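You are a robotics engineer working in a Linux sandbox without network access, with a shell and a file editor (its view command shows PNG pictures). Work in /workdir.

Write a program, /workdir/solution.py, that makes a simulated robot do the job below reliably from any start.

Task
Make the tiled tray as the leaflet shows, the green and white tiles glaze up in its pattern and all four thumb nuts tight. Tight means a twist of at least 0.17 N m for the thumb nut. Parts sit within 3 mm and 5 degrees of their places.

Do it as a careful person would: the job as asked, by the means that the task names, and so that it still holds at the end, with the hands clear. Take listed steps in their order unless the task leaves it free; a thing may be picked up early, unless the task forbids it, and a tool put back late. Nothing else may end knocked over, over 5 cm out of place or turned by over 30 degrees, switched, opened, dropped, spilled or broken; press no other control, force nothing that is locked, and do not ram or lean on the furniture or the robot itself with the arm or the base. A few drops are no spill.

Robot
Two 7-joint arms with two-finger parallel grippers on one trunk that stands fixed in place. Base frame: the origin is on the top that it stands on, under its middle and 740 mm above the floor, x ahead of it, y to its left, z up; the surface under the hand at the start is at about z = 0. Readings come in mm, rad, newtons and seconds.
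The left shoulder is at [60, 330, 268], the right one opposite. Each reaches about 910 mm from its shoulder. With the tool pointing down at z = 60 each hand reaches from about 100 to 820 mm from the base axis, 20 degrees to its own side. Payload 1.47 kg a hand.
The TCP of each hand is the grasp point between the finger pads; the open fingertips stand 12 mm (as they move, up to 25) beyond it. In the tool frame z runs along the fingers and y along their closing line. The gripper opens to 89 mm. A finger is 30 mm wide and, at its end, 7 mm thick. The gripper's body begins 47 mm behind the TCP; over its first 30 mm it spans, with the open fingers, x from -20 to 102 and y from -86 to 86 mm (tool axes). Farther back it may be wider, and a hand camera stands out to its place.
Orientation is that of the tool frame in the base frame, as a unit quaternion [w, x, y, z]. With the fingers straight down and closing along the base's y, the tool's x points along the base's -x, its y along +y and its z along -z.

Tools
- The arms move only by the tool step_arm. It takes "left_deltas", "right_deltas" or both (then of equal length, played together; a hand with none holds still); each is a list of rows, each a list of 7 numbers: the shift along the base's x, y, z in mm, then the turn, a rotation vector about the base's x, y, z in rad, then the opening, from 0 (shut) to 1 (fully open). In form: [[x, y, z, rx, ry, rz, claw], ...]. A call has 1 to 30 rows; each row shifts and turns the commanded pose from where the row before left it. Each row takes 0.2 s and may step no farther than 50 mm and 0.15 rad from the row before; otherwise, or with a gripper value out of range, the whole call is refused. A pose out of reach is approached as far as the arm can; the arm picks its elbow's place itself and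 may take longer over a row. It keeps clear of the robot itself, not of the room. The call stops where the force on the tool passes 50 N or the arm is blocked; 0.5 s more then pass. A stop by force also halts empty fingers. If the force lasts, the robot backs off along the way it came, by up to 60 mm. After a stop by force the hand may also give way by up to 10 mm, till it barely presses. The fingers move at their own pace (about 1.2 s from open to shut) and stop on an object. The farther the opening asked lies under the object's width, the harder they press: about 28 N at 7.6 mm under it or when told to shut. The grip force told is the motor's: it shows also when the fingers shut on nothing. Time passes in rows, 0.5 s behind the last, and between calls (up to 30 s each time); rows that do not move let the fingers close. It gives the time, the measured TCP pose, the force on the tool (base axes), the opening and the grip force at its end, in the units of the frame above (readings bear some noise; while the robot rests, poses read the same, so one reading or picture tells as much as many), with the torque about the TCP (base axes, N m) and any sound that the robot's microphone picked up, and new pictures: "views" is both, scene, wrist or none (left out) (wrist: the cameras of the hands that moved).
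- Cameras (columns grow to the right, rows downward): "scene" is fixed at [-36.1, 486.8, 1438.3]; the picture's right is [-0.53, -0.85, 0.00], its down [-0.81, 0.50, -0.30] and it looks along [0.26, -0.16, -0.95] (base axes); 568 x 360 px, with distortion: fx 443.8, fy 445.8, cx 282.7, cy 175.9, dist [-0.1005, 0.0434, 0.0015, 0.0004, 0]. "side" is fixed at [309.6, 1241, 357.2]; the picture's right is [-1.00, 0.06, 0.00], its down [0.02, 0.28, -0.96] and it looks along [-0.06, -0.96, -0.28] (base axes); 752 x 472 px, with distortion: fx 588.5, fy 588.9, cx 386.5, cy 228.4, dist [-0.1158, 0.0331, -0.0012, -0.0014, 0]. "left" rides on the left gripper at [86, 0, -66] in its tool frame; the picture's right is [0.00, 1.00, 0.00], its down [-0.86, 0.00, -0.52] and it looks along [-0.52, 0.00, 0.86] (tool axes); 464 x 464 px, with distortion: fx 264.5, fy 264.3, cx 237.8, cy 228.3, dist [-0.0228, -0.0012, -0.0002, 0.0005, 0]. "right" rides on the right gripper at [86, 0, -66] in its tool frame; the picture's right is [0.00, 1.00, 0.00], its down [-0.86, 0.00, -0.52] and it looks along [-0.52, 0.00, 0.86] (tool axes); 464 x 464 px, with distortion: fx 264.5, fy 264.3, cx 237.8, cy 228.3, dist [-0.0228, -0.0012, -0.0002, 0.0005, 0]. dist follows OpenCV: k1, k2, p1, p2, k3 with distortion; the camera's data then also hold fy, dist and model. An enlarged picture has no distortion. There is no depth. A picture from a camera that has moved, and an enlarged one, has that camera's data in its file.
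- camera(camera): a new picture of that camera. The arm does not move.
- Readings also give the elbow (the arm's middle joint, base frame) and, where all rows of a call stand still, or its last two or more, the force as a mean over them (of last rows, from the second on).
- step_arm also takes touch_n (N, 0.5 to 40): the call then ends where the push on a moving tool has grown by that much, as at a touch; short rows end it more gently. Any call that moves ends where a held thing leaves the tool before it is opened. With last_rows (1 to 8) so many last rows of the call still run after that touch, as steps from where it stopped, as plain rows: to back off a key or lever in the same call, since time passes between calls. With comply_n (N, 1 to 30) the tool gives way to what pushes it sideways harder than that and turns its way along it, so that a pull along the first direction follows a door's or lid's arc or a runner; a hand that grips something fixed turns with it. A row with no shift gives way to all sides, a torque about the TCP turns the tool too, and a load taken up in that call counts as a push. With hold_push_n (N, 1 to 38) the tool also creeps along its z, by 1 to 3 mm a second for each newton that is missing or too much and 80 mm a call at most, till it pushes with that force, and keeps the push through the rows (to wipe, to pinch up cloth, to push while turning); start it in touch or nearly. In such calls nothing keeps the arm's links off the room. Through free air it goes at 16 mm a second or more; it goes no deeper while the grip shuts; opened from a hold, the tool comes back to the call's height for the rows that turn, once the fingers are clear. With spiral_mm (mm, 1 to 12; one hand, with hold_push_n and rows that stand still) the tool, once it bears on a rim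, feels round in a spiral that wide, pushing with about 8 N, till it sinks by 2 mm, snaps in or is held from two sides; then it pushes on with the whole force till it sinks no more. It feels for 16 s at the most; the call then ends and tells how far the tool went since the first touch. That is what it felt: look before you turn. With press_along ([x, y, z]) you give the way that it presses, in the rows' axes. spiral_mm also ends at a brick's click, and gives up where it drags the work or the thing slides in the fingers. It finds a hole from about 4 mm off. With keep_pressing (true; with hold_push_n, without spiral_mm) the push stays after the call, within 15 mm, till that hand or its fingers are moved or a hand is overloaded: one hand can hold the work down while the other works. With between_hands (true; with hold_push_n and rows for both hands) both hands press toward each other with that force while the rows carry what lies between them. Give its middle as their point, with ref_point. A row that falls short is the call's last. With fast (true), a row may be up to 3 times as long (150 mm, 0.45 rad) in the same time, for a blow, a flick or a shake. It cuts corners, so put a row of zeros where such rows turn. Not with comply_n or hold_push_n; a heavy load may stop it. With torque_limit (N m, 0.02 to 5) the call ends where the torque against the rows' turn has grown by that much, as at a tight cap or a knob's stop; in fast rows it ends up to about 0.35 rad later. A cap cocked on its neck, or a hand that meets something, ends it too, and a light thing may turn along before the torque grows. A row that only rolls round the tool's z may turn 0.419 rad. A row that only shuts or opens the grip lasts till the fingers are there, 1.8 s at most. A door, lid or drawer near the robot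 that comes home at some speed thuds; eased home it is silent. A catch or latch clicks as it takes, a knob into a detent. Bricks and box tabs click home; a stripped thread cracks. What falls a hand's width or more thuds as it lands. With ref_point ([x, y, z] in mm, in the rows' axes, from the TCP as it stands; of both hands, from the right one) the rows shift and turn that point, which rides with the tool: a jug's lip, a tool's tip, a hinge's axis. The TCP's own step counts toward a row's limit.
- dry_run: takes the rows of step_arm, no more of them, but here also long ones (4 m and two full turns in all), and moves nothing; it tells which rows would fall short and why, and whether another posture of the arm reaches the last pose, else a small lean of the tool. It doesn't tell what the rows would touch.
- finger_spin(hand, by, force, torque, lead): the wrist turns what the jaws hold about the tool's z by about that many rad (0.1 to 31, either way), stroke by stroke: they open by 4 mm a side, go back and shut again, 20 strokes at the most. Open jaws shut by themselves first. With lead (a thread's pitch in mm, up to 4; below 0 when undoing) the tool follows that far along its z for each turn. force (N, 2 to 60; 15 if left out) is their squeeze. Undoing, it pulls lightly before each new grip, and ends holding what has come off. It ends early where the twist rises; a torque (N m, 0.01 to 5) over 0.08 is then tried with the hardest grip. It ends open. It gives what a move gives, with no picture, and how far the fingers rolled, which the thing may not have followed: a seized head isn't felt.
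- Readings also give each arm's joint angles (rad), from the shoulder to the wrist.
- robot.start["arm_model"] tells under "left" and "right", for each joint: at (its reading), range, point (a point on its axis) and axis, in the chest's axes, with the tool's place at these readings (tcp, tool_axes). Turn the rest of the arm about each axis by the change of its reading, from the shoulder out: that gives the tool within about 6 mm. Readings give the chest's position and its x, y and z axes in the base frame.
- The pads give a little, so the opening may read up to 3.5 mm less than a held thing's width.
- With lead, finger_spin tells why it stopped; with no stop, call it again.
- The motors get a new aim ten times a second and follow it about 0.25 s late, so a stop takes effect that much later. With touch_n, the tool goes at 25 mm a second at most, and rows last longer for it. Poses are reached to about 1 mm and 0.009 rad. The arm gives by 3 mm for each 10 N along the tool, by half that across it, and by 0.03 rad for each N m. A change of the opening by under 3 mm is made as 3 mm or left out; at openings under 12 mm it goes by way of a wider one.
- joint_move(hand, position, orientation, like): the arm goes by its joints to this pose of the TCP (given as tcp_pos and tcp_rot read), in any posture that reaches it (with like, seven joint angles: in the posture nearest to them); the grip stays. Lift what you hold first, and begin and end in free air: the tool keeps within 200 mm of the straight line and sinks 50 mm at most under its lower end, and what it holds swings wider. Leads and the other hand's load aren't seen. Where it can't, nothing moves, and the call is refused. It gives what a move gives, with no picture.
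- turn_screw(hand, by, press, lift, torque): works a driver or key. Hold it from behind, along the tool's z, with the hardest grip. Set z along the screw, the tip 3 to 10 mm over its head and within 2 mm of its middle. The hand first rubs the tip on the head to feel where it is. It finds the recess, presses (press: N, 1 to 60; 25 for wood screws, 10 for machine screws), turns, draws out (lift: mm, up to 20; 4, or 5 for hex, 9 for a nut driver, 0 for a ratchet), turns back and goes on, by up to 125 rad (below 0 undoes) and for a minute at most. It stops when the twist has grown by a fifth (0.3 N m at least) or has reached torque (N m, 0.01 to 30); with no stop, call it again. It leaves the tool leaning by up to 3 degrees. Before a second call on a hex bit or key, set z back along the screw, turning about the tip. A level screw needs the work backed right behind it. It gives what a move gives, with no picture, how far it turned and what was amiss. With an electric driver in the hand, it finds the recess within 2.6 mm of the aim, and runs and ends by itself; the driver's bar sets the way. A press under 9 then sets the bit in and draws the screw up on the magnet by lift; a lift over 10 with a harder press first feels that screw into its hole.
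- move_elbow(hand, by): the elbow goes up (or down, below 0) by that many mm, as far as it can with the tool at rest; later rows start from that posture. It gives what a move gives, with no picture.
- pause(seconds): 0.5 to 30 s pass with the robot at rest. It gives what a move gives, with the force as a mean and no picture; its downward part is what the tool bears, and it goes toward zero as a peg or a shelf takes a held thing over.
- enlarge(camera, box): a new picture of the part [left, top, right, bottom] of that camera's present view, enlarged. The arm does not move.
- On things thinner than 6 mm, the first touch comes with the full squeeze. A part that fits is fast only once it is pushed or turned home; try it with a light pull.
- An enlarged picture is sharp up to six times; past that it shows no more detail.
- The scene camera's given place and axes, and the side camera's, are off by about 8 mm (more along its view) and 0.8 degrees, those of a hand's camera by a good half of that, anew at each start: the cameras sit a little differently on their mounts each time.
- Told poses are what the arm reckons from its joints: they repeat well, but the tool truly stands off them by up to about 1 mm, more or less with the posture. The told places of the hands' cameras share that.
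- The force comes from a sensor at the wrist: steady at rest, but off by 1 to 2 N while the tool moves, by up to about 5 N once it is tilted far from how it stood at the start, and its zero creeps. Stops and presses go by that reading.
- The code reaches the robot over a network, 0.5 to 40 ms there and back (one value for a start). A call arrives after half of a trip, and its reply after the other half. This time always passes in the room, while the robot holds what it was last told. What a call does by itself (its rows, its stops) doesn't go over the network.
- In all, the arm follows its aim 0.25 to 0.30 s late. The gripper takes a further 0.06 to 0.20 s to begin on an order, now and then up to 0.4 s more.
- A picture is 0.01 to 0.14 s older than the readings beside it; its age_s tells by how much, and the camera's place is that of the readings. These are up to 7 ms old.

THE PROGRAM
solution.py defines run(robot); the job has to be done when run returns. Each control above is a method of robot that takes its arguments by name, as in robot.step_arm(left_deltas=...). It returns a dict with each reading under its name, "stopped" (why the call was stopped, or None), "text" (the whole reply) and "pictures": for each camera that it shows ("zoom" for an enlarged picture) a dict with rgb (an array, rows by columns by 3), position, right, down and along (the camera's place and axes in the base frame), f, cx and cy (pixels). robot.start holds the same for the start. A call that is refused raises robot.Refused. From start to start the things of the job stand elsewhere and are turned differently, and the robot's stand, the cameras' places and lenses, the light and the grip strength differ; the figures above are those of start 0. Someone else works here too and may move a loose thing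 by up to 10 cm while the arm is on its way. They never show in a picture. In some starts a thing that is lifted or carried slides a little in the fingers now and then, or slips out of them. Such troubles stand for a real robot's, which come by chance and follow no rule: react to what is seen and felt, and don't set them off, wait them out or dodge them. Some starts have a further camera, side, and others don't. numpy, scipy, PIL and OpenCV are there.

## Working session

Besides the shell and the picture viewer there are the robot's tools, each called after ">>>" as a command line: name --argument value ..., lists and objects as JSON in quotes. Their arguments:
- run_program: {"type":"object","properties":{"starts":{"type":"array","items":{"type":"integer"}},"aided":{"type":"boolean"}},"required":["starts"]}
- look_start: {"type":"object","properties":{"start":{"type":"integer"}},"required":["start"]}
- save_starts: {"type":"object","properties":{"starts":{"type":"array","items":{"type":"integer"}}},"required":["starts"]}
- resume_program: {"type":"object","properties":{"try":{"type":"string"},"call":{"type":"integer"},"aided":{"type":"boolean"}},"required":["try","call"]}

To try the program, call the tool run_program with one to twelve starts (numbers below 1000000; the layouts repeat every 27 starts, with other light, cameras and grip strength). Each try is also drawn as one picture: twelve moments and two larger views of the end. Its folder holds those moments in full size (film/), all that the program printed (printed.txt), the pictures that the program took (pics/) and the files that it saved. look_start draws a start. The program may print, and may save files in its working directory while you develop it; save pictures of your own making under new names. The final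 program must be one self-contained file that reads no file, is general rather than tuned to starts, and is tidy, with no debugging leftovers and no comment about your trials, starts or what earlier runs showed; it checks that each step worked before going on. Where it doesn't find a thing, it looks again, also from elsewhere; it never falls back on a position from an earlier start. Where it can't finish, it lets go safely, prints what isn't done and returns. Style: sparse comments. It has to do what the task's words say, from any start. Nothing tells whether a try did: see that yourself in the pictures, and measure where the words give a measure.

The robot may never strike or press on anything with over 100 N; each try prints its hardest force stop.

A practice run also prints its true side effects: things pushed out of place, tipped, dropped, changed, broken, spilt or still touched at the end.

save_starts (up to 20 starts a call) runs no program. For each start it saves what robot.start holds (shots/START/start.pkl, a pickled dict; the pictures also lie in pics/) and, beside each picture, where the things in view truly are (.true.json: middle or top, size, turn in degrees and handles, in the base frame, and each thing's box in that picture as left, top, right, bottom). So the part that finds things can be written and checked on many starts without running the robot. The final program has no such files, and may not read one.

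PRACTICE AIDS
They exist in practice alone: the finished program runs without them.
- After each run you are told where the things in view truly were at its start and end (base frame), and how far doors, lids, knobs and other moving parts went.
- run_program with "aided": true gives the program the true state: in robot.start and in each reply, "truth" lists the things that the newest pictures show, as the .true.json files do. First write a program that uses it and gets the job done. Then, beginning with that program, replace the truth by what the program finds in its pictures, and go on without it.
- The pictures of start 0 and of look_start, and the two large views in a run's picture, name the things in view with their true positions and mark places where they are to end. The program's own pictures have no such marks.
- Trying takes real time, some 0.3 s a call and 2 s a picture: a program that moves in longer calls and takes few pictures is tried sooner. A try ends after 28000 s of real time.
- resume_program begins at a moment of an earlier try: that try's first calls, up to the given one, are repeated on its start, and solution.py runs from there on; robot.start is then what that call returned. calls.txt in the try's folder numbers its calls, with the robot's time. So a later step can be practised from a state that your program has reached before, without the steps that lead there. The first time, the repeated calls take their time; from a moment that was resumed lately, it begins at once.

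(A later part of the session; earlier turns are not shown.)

```bash
cd /workdir && cat dev/tv.py dev/truth.py dev/show.py dev/cat.py && cat dev/t4.py && ls dev/*.py && cat dev/e6.py 2>/dev/null | head -150
```

```text
import sys,pickle,time
sys.path.insert(0,'/workdir/src')
from sol import *
from show import sheet
np.set_printoptions(precision=2,suppress=True,linewidth=200)
PAL=np.array([[0,0,0],[200,140,150],[240,220,150],[170,100,40],[255,255,0],[0,140,0],[255,255,255],[60,60,160]],np.uint8)
def draw(v,parts,others=(),sc=2,lab=False):
    im=cv2.resize(PAL[v.labels] if lab else v.rgb.clip(0,255).astype(np.uint8),None,fx=sc,fy=sc,interpolation=cv2.INTER_CUBIC)
    for p in parts:
        e=find_edges(v,p,[*parts,*others,*([v.load] if v.load else [])],1.2)
        if not len(e.points): continue
        r=misfit([e])
        for q,f,rr in zip(v.project(e.points),e.found,r):
            cv2.circle(im,tuple(int(a) for a in ((q+.5)*sc*4-2)),5,(0,0,255) if f and abs(rr)<1.3 else (255,0,0),-1,cv2.LINE_AA,2)
    return im
def six(T): return np.r_[T[:3,3],np.degrees(Rotation.from_matrix(T[:3,:3]).as_euler('xyz'))]
a=np.arcsin(.5175); C0=np.eye(4);C0[:3,:3]=np.array([[0,1,0],[-np.cos(a),0,-np.sin(a)],[-np.sin(a),0,np.cos(a)]]).T
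def mk(p,E=np.eye(4),m=1.0):
    v=View(p,E);C=C0.copy();C[:3,3]=[87.2,-.3,-67.5] if p['hand']=='left' else [85.9,.7,-67.2]
    v.tool=v.told@inv(C);v.hide_fingers(p['opening'],m);return v
import json,glob
def truth(s):
    T={}
    for f in glob.glob(f'/workdir/shots/{s}/pics/*.true.json'):
        for t in json.load(open(f))['things']:
            T[(t['name'],tuple(t.get('centre',t.get('top'))))]=t
    return sorted(T.values(),key=lambda t:t['name'])
if __name__=='__main__':
    sizes={}
    for s in range(27):
        T=truth(s)
        print(s,' '.join(f"{''.join(w[0] for w in t['name'].split())}({t['centre'][0]:.0f},{t['centre'][1]:.0f},{t['yaw']:.0f}{'' if not t['tilt'] else ' T'+str(t['tilt'])})" for t in T if t['name']!='tile rest'))
        for t in T: sizes.setdefault((t['name'],tuple(t['size']),tuple(t['foot_top_z'])),set()).add(s)
    for k,v in sorted(sizes.items()): print(k,v)
import sys,pickle,numpy as np,cv2
from PIL import Image
def sheet(ims,cols,sc=1,out='/workdir/dev/a.png'):
    ims=[Image.fromarray(i) for i in ims]
    ims=[i.resize((int(i.width*sc),int(i.height*sc)),Image.LANCZOS) for i in ims]
    w=max(i.width for i in ims);h=max(i.height for i in ims)
    rows=(len(ims)+cols-1)//cols
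    M=Image.new('RGB',(w*cols,h*rows))
    for k,i in enumerate(ims): M.paste(i,((k%cols)*w,(k//cols)*h))
    M.save(out)
if __name__=='__main__':
    L=pickle.load(open(sys.argv[1],'rb'))
    cols,sc=int(sys.argv[2]),float(sys.argv[3])
    ims=[]
    for a in sys.argv[4:]:
        for i in (range(*map(int,a.split(':'))) if ':' in a else [int(a)]):
            if i>=len(L): break
            im=L[i]['rgb'].copy(); cv2.putText(im,f"{i} {L[i]['tag']}",(3,15),0,0.5,(0,0,255),1); ims.append(im)
    sheet(ims,cols,sc)
import sys,numpy as np
from PIL import Image
# usage: cat.py out cols scale files...
out,cols,sc=sys.argv[1],int(sys.argv[2]),float(sys.argv[3])
ims=[Image.open(f).convert('RGB') for f in sys.argv[4:]]
ims=[i.resize((int(i.width*sc),int(i.height*sc)),Image.LANCZOS) for i in ims]
w=max(i.width for i in ims);h=max(i.height for i in ims)
rows=(len(ims)+cols-1)//cols
M=Image.new('RGB',(w*cols,h*rows))
for k,i in enumerate(ims): M.paste(i,((k%cols)*w,(k//cols)*h))
M.save(out)
from tv import *
from truth import truth
ims=[]
for s in range(27):
    S=pickle.load(open(f'../shots/{s}/start.pkl','rb')); b=Bench(); t=time.time()
    b.chart(View(S['pictures']['scene']))
    im=PAL[b.seen].copy(); im[~b.top]//=2
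    bd=[t for t in truth(s) if t['name']=='tray board'][0]['centre']
    score=ndimage.gaussian_filter(((b.seen==PLY)&b.top)*1.,5); g=b.cells.reshape(-1,3)[score.argmax()]
    print(s,g[:2]-bd[:2],round(time.time()-t,2))
    ims.append(np.ascontiguousarray(im[::-1,::-1][20:140,10:-10]))
sheet(ims,5,1.9)
dev/cat.py
dev/col.py
dev/e1.py
dev/e2.py
dev/e3.py
dev/e4.py
dev/e5.py
dev/e6.py
dev/fit0.py
dev/kin0.py
dev/lib0.py
dev/lib1.py
dev/mont.py
dev/show.py
dev/sol.py
dev/t1.py
dev/t2.py
dev/t3.py
dev/t4.py
dev/truth.py
dev/tv.py
dev/wrap.py
import time,pickle
OUT=open('out.txt','w'); LOG=[]
np.set_printoptions(precision=2,suppress=True,linewidth=200)
def P(*a): print(*a,file=OUT,flush=True)
def run(robot):
    t=time.time()
    try: job(robot)
    finally: pickle.dump(LOG,open('log.pkl','wb')); print('real',time.time()-t)
def job(robot):
    L,R=Arm(robot,'left'),Arm(robot,'right')
    def say(t): P(t,R.reply['clock'],'z %.1f'%R.T[2,3],'err',difference(R.T,R.measured())*[1,1,1,1000,1000,1000],R.reading('opening'),R.reading('grasp_force'),R.reading('contact_force'),R.reading('torque'),R.reply['stopped'],R.reply.get('sound',''))
    def look(tag):
        v=R.look(); LOG.append(dict(R.picture,tag=tag,hand='right',tool=v.tool,E=R.error,opening=float(R.reading('opening')))); return v
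    T=robot.start['truth']; b=[t for t in T if t['name']=='tray board'][0]; x,y=b['centre'][:2]
    board=Part('board',pose(x,y,0,np.radians(b['yaw'])))
    L.straighten(L.from_polar([230,1,330,0,0]))
    V=[]
    for dx,dy,z,roll in((-60,60,290,-1.8),(60,-80,290,0),(50,50,290,1.8),(0,0,170,.6)):
        p=R.polar(tool_pose(x+dx,y+dy,z,0));p[3]=roll;R.straighten(R.from_polar(p));V.append(look('cal'))
    R.error,s=fit_mount(V,board);R.calibrated=True;P(R.error,s,board.T)
    nuts=[t['centre'] for t in T if t['name']=='thumb nut']; n=min(nuts,key=lambda c:abs(norm(np.array(c[:2])-R.shoulder[:2])-350)+max(0,c[0]-420))
    nut=Part('thumb nut',pose(*n[:2]))
    def at(x,y,z,roll): p=R.polar(tool_pose(x,y,z,0));p[3]=roll;return R.from_polar(p)
    G=at(*n[:2],6+25.4,1.3)
    R.grip(40);R.straighten(raised(G,55)@pose(x=-60));v=look('pre');P(fit([v],[nut],[],lying(),6),nut.T[:3,3])
    G[:2,3]=nut.T[:2,3];R.line(raised(G,20));R.line(G,5);say('down');v2=look('around');P(fit([v,v2],[nut],[],lying(2),3),nut.T[:3,3])
    R.grip(12);say('held');look('held');grasp=inv(R.measured())@nut.T;P('grasp',grasp[:3,3]);g=grasp[:3,3]*[1,0,1]
    R.line(raised(R.T,90))
    s=min([apply(board.T,[u,v,37]) for u,v in STUDS],key=lambda c:abs(norm(c[:2]-R.shoulder[:2])-400)+max(0,c[0]-330))
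    S=at(*s,1.3)@pose(*-g)
    R.straighten(raised(S,50)@pose(x=-60));v=look('far');R.line(raised(S,22));v2=look('over');P(fit([v,v2],[board],[],lying(2),3),board.T[:3,3])
    s=min([apply(board.T,[u,v,37]) for u,v in STUDS],key=lambda c:norm(c-s));S=at(*s,1.3)@pose(*-g)
    R.line(raised(S,4));say('near')
    for d in ([.3,0,0],[.3,0,0],[-.3,0,0],[0,.3,0],[0,-.3,0],[-.3,0,0],[0,0,0],[0,0,0]): R.line(pose(*d)@R.T);say('small %s'%d)
    for dx,dy in((0,0),(1,0),(-1,0),(0,1),(0,-1),(2,0),(-2,0),(0,2),(0,-2),(3,0),(0,0)):
        Q=S@pose(dx,dy);R.line(raised(Q,3));R.line(raised(Q,-5),.5,touch_n=2);P('TOUCH',dx,dy,(inv(S)@R.measured())[:3,3]);say('touch');R.line(raised(Q,3))
    Q=S@pose(2.5,0);R.line(raised(Q,3));R.line(raised(Q,-5),.5,touch_n=2)
    R.follow([R.T]*3,hold_push_n=5,spiral_mm=4);say('spiral');P(R.reply['text'][:500]);P('SPIRAL',(inv(S)@R.measured())[:3,3]);R.T=R.measured();R.line(raised(R.T,22));say('up')
    v=look('over');P(fit([v],[board],[],lying(.1),6),board.T[:3,3])
    s=min([apply(board.T,[u,v,37]) for u,v in STUDS],key=lambda c:norm(c-s));S=at(*s,1.3)@pose(*-g)
    R.line(raised(S,3));R.line(raised(S,-5),.5,touch_n=2);P('TOUCH',(inv(S)@R.measured())[:3,3]);R.line(raised(R.T,-.7));say('press')
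    for i in range(4):
        R.line(R.T@pose(0,0,.35,2.2),turn=.41,torque_limit=.12);say('stroke')
        R.line(raised(R.T,1.5));say('pull');R.line(raised(R.T,-1.5))
        R.grip(29);say('open');R.line(R.T@pose(0,0,0,-2.2),turn=.41);look('back');R.grip(16);say('shut')
    for i in range(3):
        T0=R.T;arc=[T0@pose(0,0,.065*k,.41*k) for k in range(7)]
        R.follow((arc[1:]+arc[::-1]+[T0])*2,([16]*6+[29]*7+[16])*2,torque_limit=.12);say('double');look('spun')
    R.line(raised(R.T,1.5));say('pull');R.line(raised(R.T,-1.5))
    R.reply=robot.finger_spin(hand='right',by=2.2,lead=1,torque=.25);say('fs');R.T=R.measured()
    R.line(raised(R.T,150));say('up')
    R.straighten(R.from_polar([650,1.1,200,0,0]));R.line(R.from_polar([760,1.1,200,0,0]));say('short');P(R.reply['text'][:600]);P([k for k in R.reply]);R.line(R.from_polar([650,1.1,200,0,0]));say('back')
```

```bash
cd /workdir && python3 dev/truth.py | cut -c1-420 && cat runs/011_start6/out.txt | tail -8 | cut -c1-900
```

```text
0 gt(188,525,-32) gt(231,594,-32) gt(404,502,-6) gt(420,665,-6) lr(243,-48,-89) lr(286,-6,-89) sr(409,14,-67) sr(627,-28,96) tn(113,64,66) tn(109,-14,20) tn(480,332,32) tn(484,264,22) tb(320,306,-99) wt(412,584,-6) wt(274,664,-32)
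1 gt(223,541,18) gt(197,619,18) gt(420,557,6) gt(403,721,6) lr(108,-84,-98) lr(292,-40,-72) sr(182,258,80) sr(649,-40,-55) tn(127,188,-170) tn(493,46,147) tn(450,63,-84) tn(305,128,-109) tb(400,311,-78) wt(411,639,6) wt(171,697,18)
2 gt(260,551,37) gt(211,616,37) gt(421,518,9) gt(395,680,9) l(645,364,-91) lr(246,-1,-72) lr(71,136,-91) sr(338,-6,-89) sr(392,9,-91) tn(417,-118,60) tn(486,83,53) tn(531,103,113) tn(627,81,-94) tb(334,306,-139) wt(408,599,9) wt(162,682,37)
3 gt(124,426,-13) gt(142,506,-13) gt(463,534,5) gt(448,697,5) l(623,277,-91) lr(89,123,-84) lr(249,12,-95) sr(197,67,-94) sr(356,78,-87) tn(147,234,89) tn(424,139,166) tn(557,-44,38) tn(448,6,-76) tb(363,329,-174) wt(456,616,5) wt(161,586,-13)
4 gt(279,421,8) gt(268,502,8) gt(439,427,11) gt(408,588,11) lr(241,-120,-92) lr(287,-100,-90) sr(325,-96,-89) sr(386,-123,-87) tn(169,-30,-165) tn(460,-166,-15) tn(530,-71,-8) tn(478,48,-54) tb(285,187,-76) wt(424,508,11) wt(256,583,8)
5 gt(108,520,27) gt(70,593,27) gt(321,539,-12) gt(356,699,-12) l(563,243,-88) lr(85,187,-178) lr(437,-157,-100) sr(192,-101,78) sr(99,39,93) tn(396,121,111) tn(364,-122,116) tn(221,121,-148) tn(282,41,-162) tb(253,343,10) wt(339,619,-12) wt(33,666,27)
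6 gt(179,213,-26) gt(216,286,-26) gt(396,208,-4) gt(408,371,-4) lr(224,-337,-91) lr(296,-314,-83) sr(47,-173,154) sr(543,-378,132) tn(286,-153,83) tn(459,-191,171) tn(431,-293,-87) tn(473,-80,-72) tb(317,9,179) wt(402,290,-4) wt(252,360,-26)
7 gt(214,435,-14) gt(233,514,-14) gt(436,436,-9) gt(463,598,-9) lr(233,-62,-86) lr(444,56,-4) sr(367,-251,97) sr(532,-97,-1) tn(467,-15,9) tn(116,2,102) tn(221,134,127) tn(316,109,70) tb(314,264,-180) wt(449,517,-9) wt(253,594,-14)
8 gt(453,428,-56) gt(521,474,-56) gt(599,266,-25) gt(669,414,-25) l(623,-31,-130) lr(8,164,50) lr(140,38,-136) sr(114,136,61) sr(261,-92,-135) tn(394,14,-180) tn(214,-259,-86) tn(399,-45,-148) tn(324,68,-76) tb(408,207,-52) wt(634,340,-25) wt(589,520,-56)
9 gt(210,-103,108) gt(132,-128,108) gt(360,92,112) gt(208,29,112) l(421,314,-12) lr(743,-115,-1) lr(778,-55,169) sr(684,-244,-146) sr(845,33,-172) tn(582,5,33) tn(478,29,-30) tn(822,186,-11) tn(746,158,131) tb(458,-159,-1) wt(284,61,112) wt(54,-153,108)
10 gt(130,442,-13) gt(148,522,-13) gt(406,461,21) gt(346,613,21) lr(197,-60,-89) lr(277,-100,-97) sr(449,-66,116) sr(78,21,95) tn(123,257,96) tn(412,218,-8) tn(426,147,-9) tn(372,88,-84) tb(275,250,-90) wt(376,537,21) wt(166,602,-13)
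11 gt(159,39,-27) gt(196,112,-27) gt(437,41,5) gt(423,204,5) lr(139,-299,93) lr(370,-497,-82) sr(208,-598,100) sr(505,-276,-87) tn(455,-220,86) tn(453,-351,80) tn(229,-365,-78) tn(655,-518,-78) tb(325,-200,-90) wt(430,122,5) wt(233,186,-27)
12 gt(240,326,25) gt(204,400,25) gt(469,291,34) gt(376,427,34) lr(261,-187,101) lr(510,-184,177) sr(397,-398,-45) sr(470,-8,89) tn(401,-243,4) tn(420,-60,-147) tn(181,-182,164) tn(526,-340,-153) tb(321,105,1) wt(423,359,34) wt(169,474,25)
13 gt(240,83,4) gt(235,165,4) gt(431,80,2) gt(425,244,2) l(668,-146,-88) lr(199,-352,88) lr(241,-453,-91) sr(514,-534,90) sr(391,-637,55) tn(519,-157,-63) tn(511,-234,109) tn(152,-337,116) tn(423,-345,-17) tb(357,-133,104) wt(428,162,2) wt(229,247,4)
14 gt(165,414,-2) gt(168,496,-2) gt(435,544,-10) gt(463,706,-10) lr(409,-172,169) lr(197,168,-99) sr(176,-119,-71) sr(355,-10,-96) tn(300,-62,-54) tn(425,117,3) tn(566,166,-29) tn(429,-109,61) tb(378,315,-98) wt(449,625,-10) wt(171,578,-2)
15 gt(426,460,-68) gt(502,490,-68) gt(615,279,-38) gt(717,407,-38) l(679,7,-125) lr(105,158,131) lr(351,-237,69) sr(178,-16,-135) sr(251,-84,22) tn(229,352,32) tn(253,219,-1) tn(95,5,-121) tn(197,291,84) tb(420,119,-139) wt(666,343,-38) wt(578,521,-68)
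16 gt(222,361,-22) gt(253,437,-22) gt(480,260,1) gt(476,424,1) lr(75,-145,40) lr(263,-218,-86) sr(556,-267,-58) sr(393,-231,-93) tn(141,1,21) tn(344,-204,76) tn(320,-66,-163) tn(371,4,146) tb(226,143,176) wt(478,342,1) wt(284,513,-22)
17 gt(257,394,15) gt(235,473,15) gt(400,391,-19) gt(453,546,-19) l(661,138,-81) lr(416,-262,8) lr(236,-74,-103) sr(495,44,88) sr(102,-18,89) tn(457,252,149) tn(351,7,19) tn(447,-168,-153) tn(317,-41,-115) tb(315,202,-97) wt(426,468,-19) wt(214,553,15)
18 gt(216,391,-12) gt(233,471,-12) gt(371,399,-7) gt(392,561,-7) l(658,174,-87) lr(238,-103,-96) lr(316,-139,-96) sr(503,-222,-60) sr(448,162,86) tn(370,-34,-4) tn(504,122,-13) tn(136,-157,111) tn(396,-90,178) tb(261,202,92) wt(381,480,-7) wt(250,551,-12)
19 gt(195,210,-31) gt(237,280,-31) gt(425,187,4) gt(413,351,4) l(648,-43,-86) lr(235,-350,-90) lr(286,-426,90) sr(477,-551,38) sr(444,-336,-1) tn(499,-28,-168) tn(312,-199,58) tn(437,-176,32) tn(364,-468,-71) tb(331,-12,-89) wt(419,269,4) wt(279,351,-31)
20 gt(211,372,10) gt(196,453,10) gt(338,388,-32) gt(425,528,-32) l(623,242,-92) lr(115,-101,91) lr(211,-119,-111) sr(317,-136,-86) sr(398,-96,-110) tn(168,164,-50) tn(578,-117,-95) tn(580,-40,74) tn(467,-13,-100) tb(349,174,-93) wt(381,458,-32) wt(181,534,10)
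21 gt(393,443,-50) gt(456,496,-50) gt(549,358,-61) gt(692,438,-61) lr(183,-151,35) lr(82,-53,-136) sr(178,-48,-140) sr(134,172,48) tn(277,-20,66) tn(180,105,-82) tn(58,-171,140) tn(317,4,52) tb(453,157,-139) wt(620,398,-61) wt(519,549,-50)
22 gt(238,144,3) gt(234,226,3) gt(389,158,-12) gt(424,318,-12) lr(178,-403,83) lr(239,-372,-85) sr(121,-151,-100) sr(412,-413,4) tn(402,-240,58) tn(302,-282,120) tn(359,-495,72) tn(525,-490,-13) tb(334,-53,-68) wt(406,238,-12) wt(230,308,3)
23 gt(230,528,36) gt(182,594,36) gt(459,497,7) gt(439,660,7) lr(169,10,84) lr(268,-36,-84) sr(351,-38,-82) sr(586,-52,58) tn(429,-23,-153) tn(465,-193,-88) tn(233,130,-66) tn(286,143,57) tb(284,308,158) wt(449,578,7) wt(133,660,36)
24 gt(211,402,10) gt(197,483,10) gt(430,452,29) gt(352,596,29) l(601,233,-90) lr(186,-177,125) lr(328,-101,-93) sr(438,137,82) sr(581,-103,-98) tn(274,5,127) tn(117,102,-48) tn(500,-225,-71) tn(217,39,92) tb(300,207,-88) wt(391,524,29) wt(183,564,10)
25 gt(199,491,28) gt(160,563,28) gt(326,551,-36) gt(423,683,-36) lr(157,34,-43) lr(287,0,-90) sr(491,-5,170) sr(451,-192,-179) tn(381,-75,-14) tn(426,114,-95) tn(513,-84,-74) tn(475,191,64) tb(296,253,7) wt(375,617,-36) wt(121,636,28)
26 gt(288,305,7) gt(279,387,7) gt(477,338,12) gt(442,498,12) lr(220,-132,-88) lr(292,-205,-92) sr(107,-92,85) sr(397,-226,103) tn(585,-258,-85) tn(510,-265,95) tn(342,-22,-150) tn(479,-150,-157) tb(263,135,-176) wt(460,418,12) wt(269,468,7)
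('green tile', (100.0, 49.0, 9.0), (12.0, 21.0)) {0, 1, 2, 3, 4, 5, 6, 7, 8, 9, 10, 11, 12, 13, 14, 15, 16, 17, 18, 19, 20, 21, 22, 23, 24, 25, 26}
('leaflet', (420.0, 193.0, 265.0), (0.0, 265.0)) {2, 3, 5, 8, 9, 13, 15, 17, 18, 19, 20, 24}
('long rail', (240.0, 18.0, 20.0), (0.0, 20.0)) {0, 1, 2, 3, 4, 5, 6, 7, 8, 9, 10, 11, 12, 13, 14, 15, 16, 17, 18, 19, 20, 21, 22, 23, 24, 25, 26}
('short rail', (190.0, 18.0, 20.0), (0.0, 20.0)) {0, 1, 2, 3, 4, 5, 6, 7, 8, 9, 10, 11, 12, 13, 14, 15, 16, 17, 18, 19, 20, 21, 22, 23, 24, 25, 26}
('thumb nut', (22.0, 22.0, 16.0), (0.0, 16.0)) {0, 1, 2, 3, 4, 5, 6, 7, 8, 9, 10, 11, 12, 13, 14, 15, 16, 17, 18, 19, 20, 21, 22, 23, 24, 25, 26}
('tile rest', (230.0, 70.0, 12.0), (0.0, 12.0)) {0, 1, 4, 6, 7, 10, 11, 12, 14, 16, 21, 22, 23, 25, 26}
('tray board', (240.0, 190.0, 37.0), (0.0, 37.0)) {0, 1, 2, 3, 4, 5, 6, 7, 8, 9, 10, 11, 12, 13, 14, 15, 16, 17, 18, 19, 20, 21, 22, 23, 24, 25, 26}
('white tile', (100.0, 49.0, 9.0), (12.0, 21.0)) {0, 1, 2, 3, 4, 5, 6, 7, 8, 9, 10, 11, 12, 13, 14, 15, 16, 17, 18, 19, 20, 21, 22, 23, 24, 25, 26}
right_contact_force: [-0.1, 0.2, -0.2]
right_torque: [-0.04, -0.02, 0.0]
right_opening: 16.5
right_grasp_force: 0.1
right_joint angles: [1.1, 1.094, 0.007, 0.438, -0.005, 1.611, 0.0]
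right_elbow: [189.0, -76.1, 35
['stopped', 'text', 'clock', 'left_tcp_pos', 'left_tcp_rot', 'left_contact_force', 'left_torque', 'left_opening', 'left_grasp_force', 'left_joint angles', 'left_elbow', 'right_tcp_pos', 'right_tcp_rot', 'right_contact_force', 'right_torque', 'right_opening', 'right_grasp_force', 'right_joint angles', 'right_elbow', 'right hand out of reach, approached as far as the arm can', "right joints allow a turn about the tool's z of", 'chest position', 'chest axes', 'truth', 'pictures']
back 187.9 z 200.0 err [-27.94 -54.68  -0.8    0.     0.     1.08] 16.5 0.1 [ 0.   0.1 -0.2] [-0.02  0.    0.  ] None 
```

View /workdir/dev/m0.png

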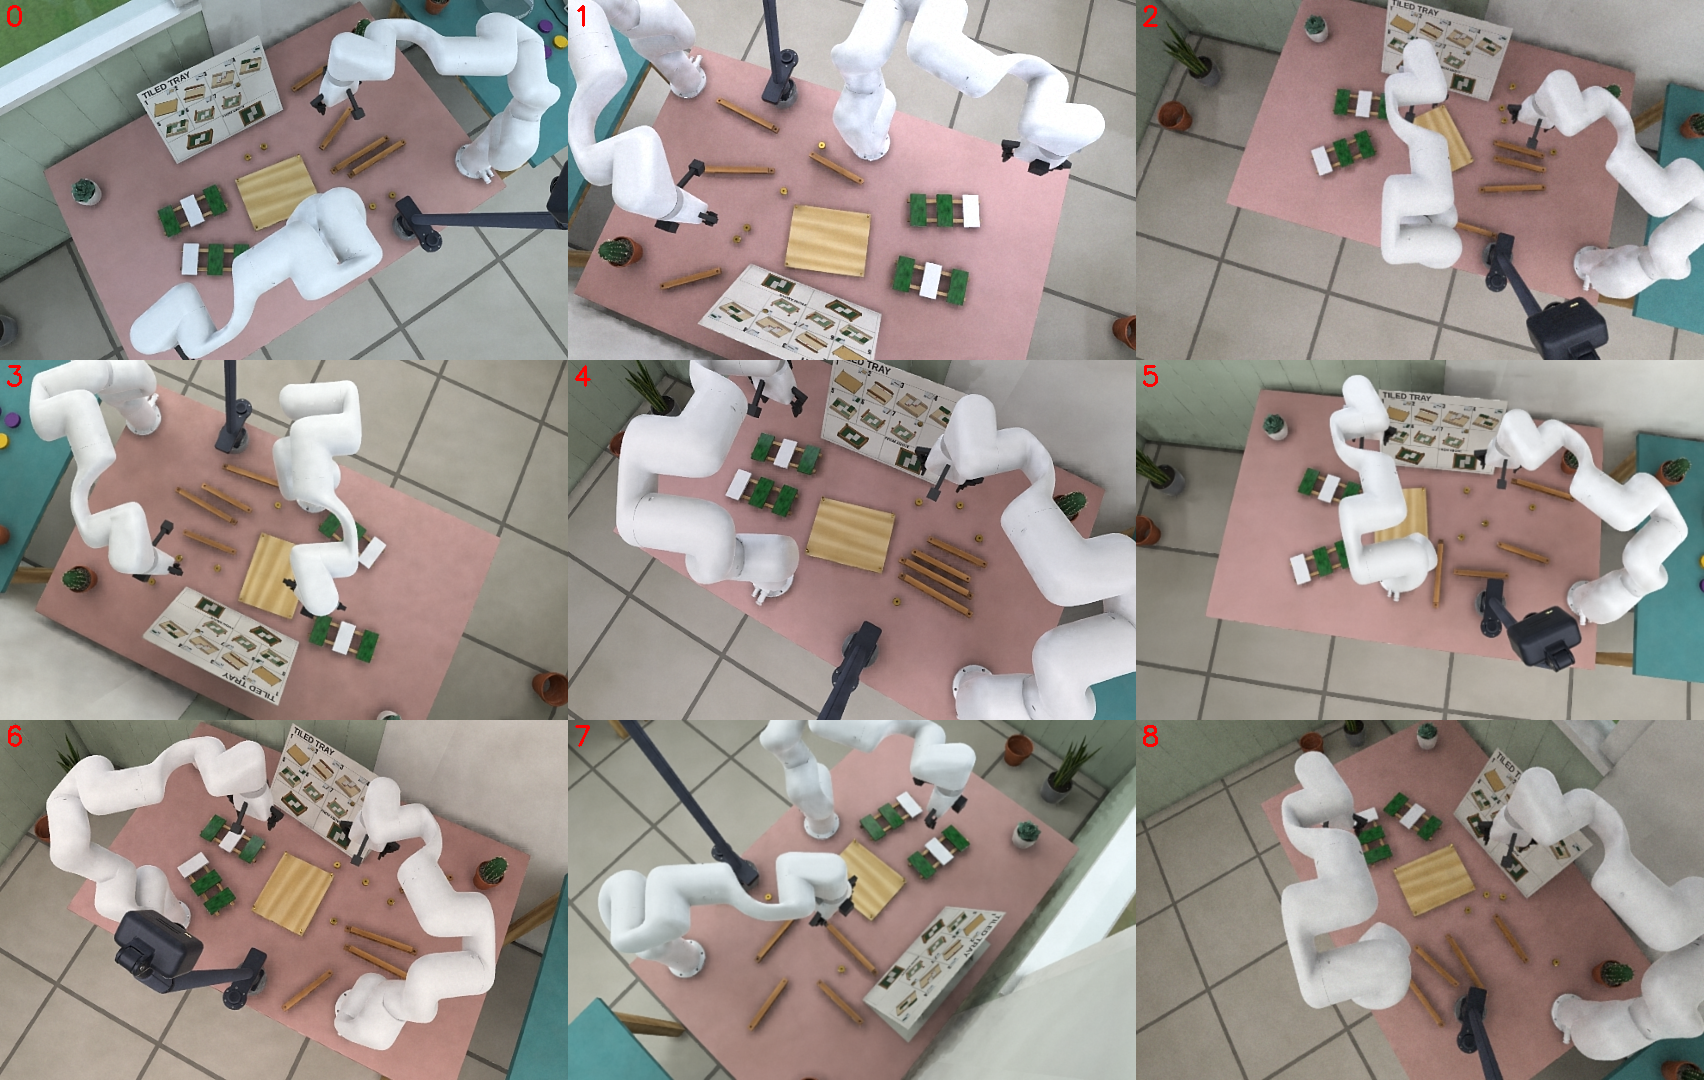

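```bash
cd /workdir && cat dev/e4.py; cat dev/lib0.py; cat runs/011_start13/out.txt | cut -c1-220 | tail -50
```

```text
def run(robot):
    b=B(robot); t=time.time()
    try: job(b,robot)
    finally: b.save(); print('real',time.time()-t)
def job(b,robot):
    L,R=A(b,'left'),A(b,'right')
    c=np.array([357.2,-133.6,0]);by=D(103.8);U=Rz(by)
    def at(u,v,z): return c+U@[u,v,z]
    L.jm([250,550,250],D(150))
    R.jm(at(0,0,80),D(-90)); R.grip(18); R.z(45); R.z(25,.7,touch_n=2); R.say('board top'); zb=b.pose('right')[0][2]; R.z(80)
    R.line(at(-150,20,80)); R.z(32); R.z(20,.7,touch_n=2); R.say('table'); zb-=b.pose('right')[0][2]; R.z(80); print('thick',zb); zb=round(zb)
    R.grip(88); R.carry(at(-160,86,60),by);R.z(25); R.pic('side'); R.pic('sidez',[170,270,310,440]); R.z(80)
    def rail(x,y,yaw,u,v,ry,g,off):
        yaw=R.best([x,y],[D(yaw),D(yaw+180)]); o=-down(yaw)[:2,0]*-off
        R.grip(36); R.jm([x+o[0],y+o[1],130],yaw); R.pic('pre'); R.z(g+25.4+15); R.z(g+25.4,5); R.grip(8); R.pic('held'); R.z(g+25.4+45); R.pic('lifted'); R.say('lifted')
        yaw=R.best(at(u,v,0),[by+ry,by+ry+np.pi]); p=at(u,v,g+25.4+45)+down(yaw)[:,0]*off
        R.carry(p,yaw); R.z(g+25.4+42 if ry==0 else g+25.4+32); R.pic('over'); R.say('over')
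        R.z(g+25.4+zb-2,1.2,touch_n=3); R.say('down')
        if R.p[2]>g+25.4+zb+2:
            R.pic('stuck'); R.run([[0]*6]*3,hold_push_n=6,spiral_mm=3); print(b.last['text'][:400]); R.say('spiral'); R.sync()
            R.z(g+25.4+zb-2,1.2,touch_n=5); R.say('down')
        R.pic('seated'); R.grip(30); R.z(150); R.pic('after')
    rail(241,-453,-91,0,-86,0,6,25)
    rail(199,-352,88,0,86,0,6,0) if False else None
    # second long rail lies close to the right base: left arm
    R.jm([200,-650,250],D(-150))
    R0=R; R=L; rail(199,-352,88,0,86,0,6,25); R=R0
    def tile(x,y,yaw,u,v,ry,off):
        # off: grip point along the tile's placed +axis
        py=L.best(at(u,v,0),[by+ry,by+ry+np.pi]); sg=1 if py==by+ry else -1
        yaw=L.best([x,y],[D(yaw),D(yaw+180)]); o=np.array([np.cos(yaw),np.sin(yaw)])*off*sg
        zt=12+2+tip(48)
        L.grip(66); L.jm([x+o[0],y+o[1],120],yaw); L.pic('pre'); L.z(zt+15); L.z(zt,5); L.grip(40); L.pic('held'); L.z(zt+35); L.pic('lifted'); L.say('lifted')
        p=at(u,v,zt+35)+off*np.array([np.cos(by+ry),np.sin(by+ry),0])
        L.carry(p,py); L.pic('over'); L.z(zt-12+zb+12); L.z(zt-12+zb-2,.8,touch_n=2.5); L.say('down'); L.pic('seated'); L.grip(55); L.z(120); L.pic('after')
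    def push(u,v,du,dv):
        d=U@[du,dv,0]; a=np.arctan2(d[1],d[0]); e=d/np.linalg.norm(d)
        p=at(u,v,0)-e*11; yaw=L.best(p,[a+np.pi/2,a-np.pi/2]); L.grip(0); L.carry(p+[0,0,90],yaw); L.z(zb+2.5+24.7+12); L.z(zb+2.5+24.7,3,touch_n=3); L.pic('prepush')
        L.line(L.p+d+e*4,3); L.say('pushed'); L.pic('pushed'); L.line(L.p-e*3); L.z(140); L.grip(88); L.pic('after')
    tile(428,162,2,-25.5,-25.5,np.pi/2,0)
    tile(229,247,4,25.5,25.5,np.pi/2,20)
    tile(240,83,4,-94,51,0,-44); push(-144,51,43,0)
    tile(235,165,4,94,-51,0,44); push(144,-51,-43,0)
    tile(431,80,2,-88.5,-25.5,np.pi/2,0); push(-113,-25.5,12,0)
    tile(425,244,2,88.5,25.5,np.pi/2,0); push(113,25.5,-12,0)
    L.carry(at(0,0,220),L.yaw); L.pic('tiles')
    L.jm([250,550,250],D(150))
    rail(514,-534,90,111,0,np.pi/2,11,0)
    rail(391,-637,55,-111,0,np.pi/2,11,0)
    for (x,y),(u,v) in (((423,-345),(-111,86)),):
        yaw=D(60); R.grip(40); R.jm([x,y,100],yaw); R.pic('pre'); R.z(45);R.z(3+25.4,5); R.grip(12); R.pic('held'); R.z(3+25.4+47); R.pic('lifted')
        p=at(u,v,R.p[2]); R.carry(p,R.rel(p,0)[1]+np.pi); R.pic('over'); R.pic('overz',[170,200,310,340]); R.z(3+25.4+28,.7,touch_n=2); R.say('down'); R.pic('on')
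        for i in range(3):
            r=b.last=robot.finger_spin(hand='right',by=31,lead=1,torque=.25); R.say('spin'); print({k:v for k,v in r.items() if k not in('text','truth') and not k.startswith(('left','chest'))})
            R.pic('spun')
        R.sync(); R.z(150); R.pic('after')
import numpy as np, time, pickle, cv2
from scipy.spatial.transform import Rotation as Rot
def Rz(a):
    c,s=np.cos(a),np.sin(a); return np.array([[c,-s,0],[s,c,0],[0,0,1.]])
DOWN=np.diag([-1.,1,-1])
def down(yaw): return Rz(yaw)@DOWN
def quat2R(q): return Rot.from_quat([q[1],q[2],q[3],q[0]]).as_matrix()
LOG=[]
class B:
    def __init__(s,robot):
        s.r=robot; s.last=robot.start; s.claw={h:min(1,robot.start[h+'_opening']/88.8) for h in('left','right')}
    def pose(s,h): return np.array(s.last[h+'_tcp_pos'],float),quat2R(s.last[h+'_tcp_rot'])
    def step(s,h,rows,**k):
        s.last=s.r.step_arm(**{h+'_deltas':[[float(x) for x in r] for r in rows]},**k)
        if s.last['stopped']: print('STOP',s.last['stopped'])
        return s.last
    def go(s,h,p,R=None,claw=None,v=40,w=0.14,**k):
        p0,R0=s.pose(h)
        if R is None:R=R0
        if claw is not None: s.claw[h]=claw
        d=np.array(p,float)-p0; rv=Rot.from_matrix(R@R0.T).as_rotvec()
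        n=int(max(1,np.ceil(np.linalg.norm(d)/v),np.ceil(np.linalg.norm(rv)/w)))
        rows=[list(d/n)+list(rv/n)+[s.claw[h]]]*n
        for i in range(0,n,30):
            s.step(h,rows[i:i+30],**k)
            if s.last['stopped']: break
        p1,R1=s.pose(h)
        print('go',h,np.round(p,1),'err',np.round(p1-p,2),np.round(Rot.from_matrix(R1@R.T).as_rotvec(),4),'t',s.last['clock'],'open',s.last[h+'_opening'],'F',s.last[h+'_contact_force'])
        return s.last
    def grip(s,h,c):
        s.claw[h]=c; r=s.step(h,[[0]*6+[c]]); print('grip',c,r[h+'_opening'],r[h+'_grasp_force'],r['clock']); return r
    def pic(s,h,tag='',box=None):
        r=s.r.camera(camera=h) if box is None else s.r.enlarge(camera=h,box=[int(b) for b in box])
        pc=dict(r['pictures'][h if box is None else 'zoom']); pc['tag']=tag; pc['hand']=h; pc['box']=box
        if h in('left','right'):
            pc['tcp']=s.pose(h); pc['opening']=s.last[h+'_opening']; pc['q']=s.last[h+'_joint angles']
        pc['truth']=r.get('truth'); pc['keys']=list(r)
        LOG.append(pc); return pc
    def save(s): pickle.dump(LOG,open('log.pkl','wb'))
right_tcp_rot: [0.002, 0.412, 0.911, -0.003]
right_contact_force: [-1.6, -4.4, 6.8]
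right_mean force: [-0.4, -0.69, 4.68]
SPIRAL [ 4.27 -3.5   6.55]
up 105.5 z 84.1 err [-1.    1.5  -2.2   3.47  2.82 -0.01] 21.8 21.4 [ 0.  -0.4 -2.2] [ 0.02 -0.03 -0.02] None 
Fit(support=np.float64(0.4782608695652174), share=np.float64(0.45263157894736844), spread=np.float64(0.5903745748882321)) [ 374.49 -131.07   -0.53]
TOUCH [1.37 0.91 6.87]
press 111.4 z 63.2 err [-0.15  1.64 -1.17  8.94  0.16  0.49] 21.8 21.3 [-0.3 -0.1  0.5] [-0.04  0.03  0.  ] None 
stroke 113.2 z 62.8 err [ 0.05  2.04 -1.22 -3.85 -6.1   1.53] 21.8 21.3 [-0.7  0.   0.1] [ 0.08 -0.03 -0.02] None 
pull 114.0 z 64.3 err [-0.45  1.14 -2.42 -3.85 -6.1   1.53] 21.8 21.1 [-0.6  0.2 -1.8] [ 0.01 -0.05  0.01] None 
open 116.3 z 62.8 err [-0.05  1.54 -1.02 -3.85 -6.1   1.53] 28.9 0.1 [-0.5  0.   0.4] [ 0.01 -0.07  0.  ] None 
shut 120.1 z 62.8 err [-0.15  1.24 -2.22  7.14  1.02  2.3 ] 21.5 17.7 [-0.3 -0.3  0.4] [ 0.07 -0.02 -0.01] None 
stroke 121.9 z 62.5 err [-0.45  1.24 -2.27 -3.85 -6.1   1.53] 21.5 17.3 [-0.6 -1.1  0.4] [ 0.09 -0.07 -0.01] None 
pull 123.5 z 64.0 err [-0.25  2.04 -1.97 -3.85 -6.1   1.53] 21.5 18.3 [ 0.2 -0.7 -0.1] [ 0.07 -0.01 -0.02] None 
open 125.6 z 62.5 err [-0.25  2.04 -2.07 -5.79 -8.15  1.53] 28.9 0.1 [-0.4 -0.3  0.1] [ 0.05 -0.05  0.  ] None 
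shut 129.4 z 62.5 err [ 0.05  1.84 -1.57  6.28 -0.78  2.3 ] 21.1 17.7 [-0.8 -1.2  3.2] [0.02 0.02 0.02] None 
stroke 131.2 z 62.1 err [ 0.15  1.94 -1.62 -1.85 -6.05 -0.47] 21.1 17.9 [-1.5  2.5  2.8] [-0.06 -0.04  0.02] None 
pull 132.0 z 63.6 err [-0.05  1.44 -3.02 -3.85 -6.1  -2.47] 21.1 17.4 [-0.5  0.2  1.1] [ 0.02 -0.05  0.  ] None 
open 134.3 z 62.1 err [-0.05  1.64 -2.62 -3.85 -6.1  -2.47] 29.6 0.1 [-0.3  0.   0.4] [ 0.   -0.04 -0.01] None 
shut 137.9 z 62.1 err [-0.25  1.64 -2.92  7.14  1.02 -0.37] 21.5 17.4 [-0.4 -0.7  0.2] [ 0.12 -0.05 -0.03] None 
stroke 139.7 z 61.8 err [-0.55  1.64 -2.67 -3.85 -6.1  -2.47] 21.5 17.5 [-0.4 -0.7  0.3] [ 0.03 -0.06 -0.01] None 
pull 140.6 z 63.3 err [-0.65  1.44 -3.97 -5.79 -8.15 -0.47] 21.1 17.1 [-0.6 -0.5  0. ] [ 0.06 -0.1  -0.03] None 
open 142.9 z 61.8 err [ -0.55   1.64  -2.77  -5.74 -10.14  -0.47] 29.6 0.1 [-0.5  0.2  0. ] [-0.02 -0.07 -0.01] None 
shut 146.5 z 61.8 err [-0.15  1.04 -2.47  9.81  1.97  4.1 ] 21.5 17.2 [-0.3 -0.2  0.3] [ 0.04 -0.02  0.  ] None 
double 155.4 z 61.8 err [-0.25  1.64 -3.37  7.14  1.02  2.3 ] 21.8 17.2 [-0.2 -0.3  0.4] [ 0.06 -0.02  0.  ] None 
double 165.2 z 61.8 err [-0.55  1.64 -3.07  6.28 -0.78  2.3 ] 21.5 17.3 [-0.6 -0.3  0.2] [ 0.05 -0.08 -0.01] None 
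double 173.7 z 61.8 err [-0.55  1.84 -2.97  6.28 -0.78  2.3 ] 21.5 18.4 [-0.2 -0.1  0.2] [ 0.02 -0.01  0.01] None 
pull 174.5 z 63.3 err [-0.75  1.54 -4.37  6.28 -0.78  2.3 ] 21.5 18.4 [-0.1 -0.2 -1.9] [ 0.04 -0.02  0.01] None 
fs 182.9 z 61.8 err [   -0.25     1.44    -3.37     0.96     7.75 -2202.46] 32.6 0.0 [-0.6 -0.5  0.4] [ 0.09 -0.08 -0.01] None 
up 184.9 z 208.4 err [-0.4  -0.7   0.5   0.05 -1.99 -2.  ] 21.1 17.1 [-0.6 -0.3 -1.9] [ 0.13 -0.02 -0.01] None 
short 189.3 z 200.0 err [ -20.53  -60.92   17.2     6.55   -3.03 -139.61] 15.9 0.1 [-0.3 -0.5  0.1] [ 0.09 -0.04 -0.01] None 
clock: 189.3
left_tcp_pos: [184.2, 523.6, 329.6]
left_tcp_rot: [-0.001, 0.878, 0.478, 0.0]
left_contact_force: [-0.2, -0.6, 0.7]
left_torque: [0.11, -0.04, -0.01]
left_opening: 88.8
left_grasp_force: 0.2
left_joint angles: [-0.965, -0.866, -0.019, 2.433, -0.016, 1.571, 0.017]
left_elbow: [-48.0, 175.0, 498.2]
right_tcp_pos: [384.1, 286.4, 217.2]
right_tcp_rot: [-0.002, 0.887, 0.462, 0.003]
right_contact_force: [-0.3, -0.5, 0.1]
right_torque: [0.09, -0.04, -0.01]
right_opening: 15.9
right_grasp_force: 0.1
right_joint angles: [1.025, 1.101, 0.314, 0.389, -0.283, 1.66, 0.183]
right_elbow: [194.0,
['stopped', 'text', 'clock', 'left_tcp_pos', 'left_tcp_rot', 'left_contact_force', 'left_torque', 'left_opening', 'left_grasp_force', 'left_joint angles', 'left_elbow', 'right_tcp_pos', 'right_tcp_rot', 'right_contact_fo
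back 191.2 z 200.0 err [ -20.94  -61.18   17.3    11.01   -2.64 -139.61] 15.9 0.1 [-0.8 -0.8 -0.2] [ 0.13 -0.12  0.  ] None 
```

```bash
cd /workdir && for d in runs/011_*; do grep -o "'right hand[^']*'\|\"right [^\"]*\"" $d/out.txt | tr '\n' '|'; echo; done; cd dev && cat > /tmp/q.py <<'E'
import pickle,numpy as np
np.set_printoptions(precision=1,suppress=True,linewidth=200)
for s in range(27):
    S=pickle.load(open(f'/workdir/shots/{s}/start.pkl','rb'))
    print(s,*[str(np.array(S[h+'_tcp_pos']).round().astype(int))+str(np.array(S[h+'_joint angles'])) for h in('left','right')],'side' in S['pictures'])
print(S['arm_model']['left']['range'])
E
python3 /tmp/q.py; ls ../shots/9/pics; python3 cat.py a.png 2 1.3 ../shots/9/pics/000_scene.png ../shots/0/pics/000_side.png ../shots/8/pics/000_scene.png ../shots/21/pics/000_scene.png
```

```text
'right hand out of reach, approached as far as the arm can'|"right joints allow a turn about the tool's z of"|
'right hand out of reach, approached as far as the arm can'|"right joints allow a turn about the tool's z of"|
'right hand out of reach, approached as far as the arm can'|"right joints allow a turn about the tool's z of"|
'right hand out of reach, approached as far as the arm can'|"right joints allow a turn about the tool's z of"|
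'right hand out of reach, approached as far as the arm can'|"right joints allow a turn about the tool's z of"|
'right hand out of reach, approached as far as the arm can'|"right joints allow a turn about the tool's z of"|
0 [ 68 731 303][-1.5 -0.3 -0.   2.1 -0.   1.3  1.6] [385  69 315][ 0.8  0.1  0.1  1.6 -0.   1.4 -2.2] True
1 [ 68 730 274][-1.5 -0.3 -0.   2.2 -0.   1.2  1.6] [463  14 306][ 0.5  0.2  0.2  1.6 -0.   1.4 -2.4] True
2 [364 378 308][-0.6 -0.6  0.3  2.3  0.2  1.4  2.8] [390  40 290][ 0.8  0.1  0.1  1.8 -0.   1.3 -2.3] True
3 [366 444 307][-0.7 -0.5  0.3  2.3  0.1  1.4  2.6] [461  30 289][ 0.6  0.2  0.1  1.6 -0.   1.3 -2.4] True
4 [438 468 288][-0.5 -0.3  0.1  2.1  0.   1.3  2.8] [463  16 248][ 0.5  0.2  0.2  1.7 -0.   1.2 -2.4] True
5 [415 446 313][-0.6 -0.4  0.2  2.2  0.1  1.3  2.8] [389  46 285][ 0.8  0.1  0.1  1.8 -0.   1.3 -2.3] True
6 [361 150 311][ 1.1 -0.5 -0.4  2.2 -0.2  1.4 -2.4] [ 435 -157  271][ 1.5 -0.4 -0.9  2.1 -0.3  1.3 -2.5] True
7 [419 485 288][-0.8 -0.3  0.4  2.2  0.1  1.3  2.6] [387  60 305][ 0.8  0.1  0.1  1.7 -0.   1.3 -2.3] True
8 [416 488 271][-1.1 -0.4  0.6  2.2  0.2  1.2  2.5] [462  32 291][ 0.6  0.2  0.1  1.6 -0.   1.3 -2.4] True
9 [451 103 277][ 0.5 -0.1  0.1  2.   0.   1.2 -2.6] [ 402 -229  297][ 1.3 -0.7 -0.8  2.2 -0.5  1.4 -2.4] True
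10 [ 69 730 308][-1.5 -0.3 -0.   2.1 -0.   1.3  1.6] [386  67 318][ 0.8  0.1  0.1  1.6 -0.   1.4 -2.3] True
11 [462  14 334][ 0.5  0.1  0.2  1.6 -0.   1.4 -2.5] [ 207 -703  306][-1.2 -0.3 -0.   2.1 -0.   1.3  1.9] True
12 [376 270 293][ 1.1 -0.8 -0.7  2.3 -0.5  1.5 -2.5] [389 -42 292][ 0.7 -0.1  0.1  2.   0.   1.3 -2.4] True
13 [519  26 254][ 0.2  0.3  0.5  1.6 -0.1  1.2 -2.5] [ 486 -328  244][ 1.4 -0.5 -1.2  2.1 -0.5  1.3 -2.7] True
14 [188 710 276][-1.3 -0.3  0.   2.2  0.   1.2  1.9] [462  35 344][ 0.6  0.2  0.1  1.4 -0.   1.5 -2.4] True
15 [394 462 324][-1.1 -0.5  0.6  2.2  0.3  1.4  2.5] [462  29 270][ 0.6  0.2  0.1  1.7 -0.   1.3 -2.4] True
16 [429 343 280][ 0.8 -0.5 -0.7  2.2 -0.3  1.3 -2.9] [390 -33 315][ 0.7 -0.1  0.1  1.9  0.   1.3 -2.4] True
17 [424 510 345][-1.  -0.3  0.4  2.   0.1  1.4  2.6] [389  50 277][ 0.7  0.1  0.1  1.8 -0.   1.3 -2.3] True
18 [358 537 346][-0.9 -0.4  0.2  2.1  0.1  1.5  2.5] [461  32 306][ 0.6  0.2  0.1  1.6 -0.   1.4 -2.4] True
19 [359 156 326][ 1.1 -0.5 -0.4  2.2 -0.2  1.4 -2.4] [ 423 -188  278][ 1.4 -0.5 -0.9  2.2 -0.4  1.3 -2.4] True
20 [196 707 239][-1.2 -0.2 -0.   2.3 -0.   1.1  1.9] [457  75 277][ 0.7  0.3  0.1  1.5 -0.   1.3 -2.3] True
21 [426 479 244][-0.7 -0.3  0.3  2.3  0.1  1.1  2.7] [390  34 279][ 0.8  0.   0.1  1.8 -0.   1.3 -2.3] True
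22 [444 130 239][ 0.7 -0.1 -0.2  2.1 -0.   1.1 -2.6] [ 367 -283  312][ 1.2 -0.9 -0.7  2.3 -0.5  1.6 -2.4] True
23 [432 474 242][-0.8 -0.3  0.4  2.3  0.1  1.1  2.7] [390  36 297][ 0.8  0.   0.1  1.8 -0.   1.3 -2.3] True
24 [ 68 731 326][-1.5 -0.3 -0.   2.  -0.   1.4  1.6] [455  83 289][ 0.7  0.3  0.1  1.4 -0.   1.4 -2.3] True
25 [388 512 285][-0.6 -0.4  0.1  2.2  0.   1.3  2.6] [388  54 319][ 0.8  0.1  0.1  1.7 -0.   1.4 -2.3] True
26 [379 266 290][ 1.4 -0.9 -0.8  2.3 -0.6  1.5 -2.3] [386 -65 344][ 0.7 -0.2  0.   1.9  0.   1.4 -2.5] True
[[-3.05433, 3.05433], [-2.02458, 2.05949], [-3.05433, 3.05433], [-0.05236, 3.15905], [-3.05433, 3.05433], [-1.65806, 3.10669], [-3.05433, 3.05433]]
000_left.json
000_left.png
000_left.true.json
000_right.json
000_right.png
000_right.true.json
000_scene.json
000_scene.png
000_scene.true.json
000_side.json
000_side.png
000_side.true.json
```

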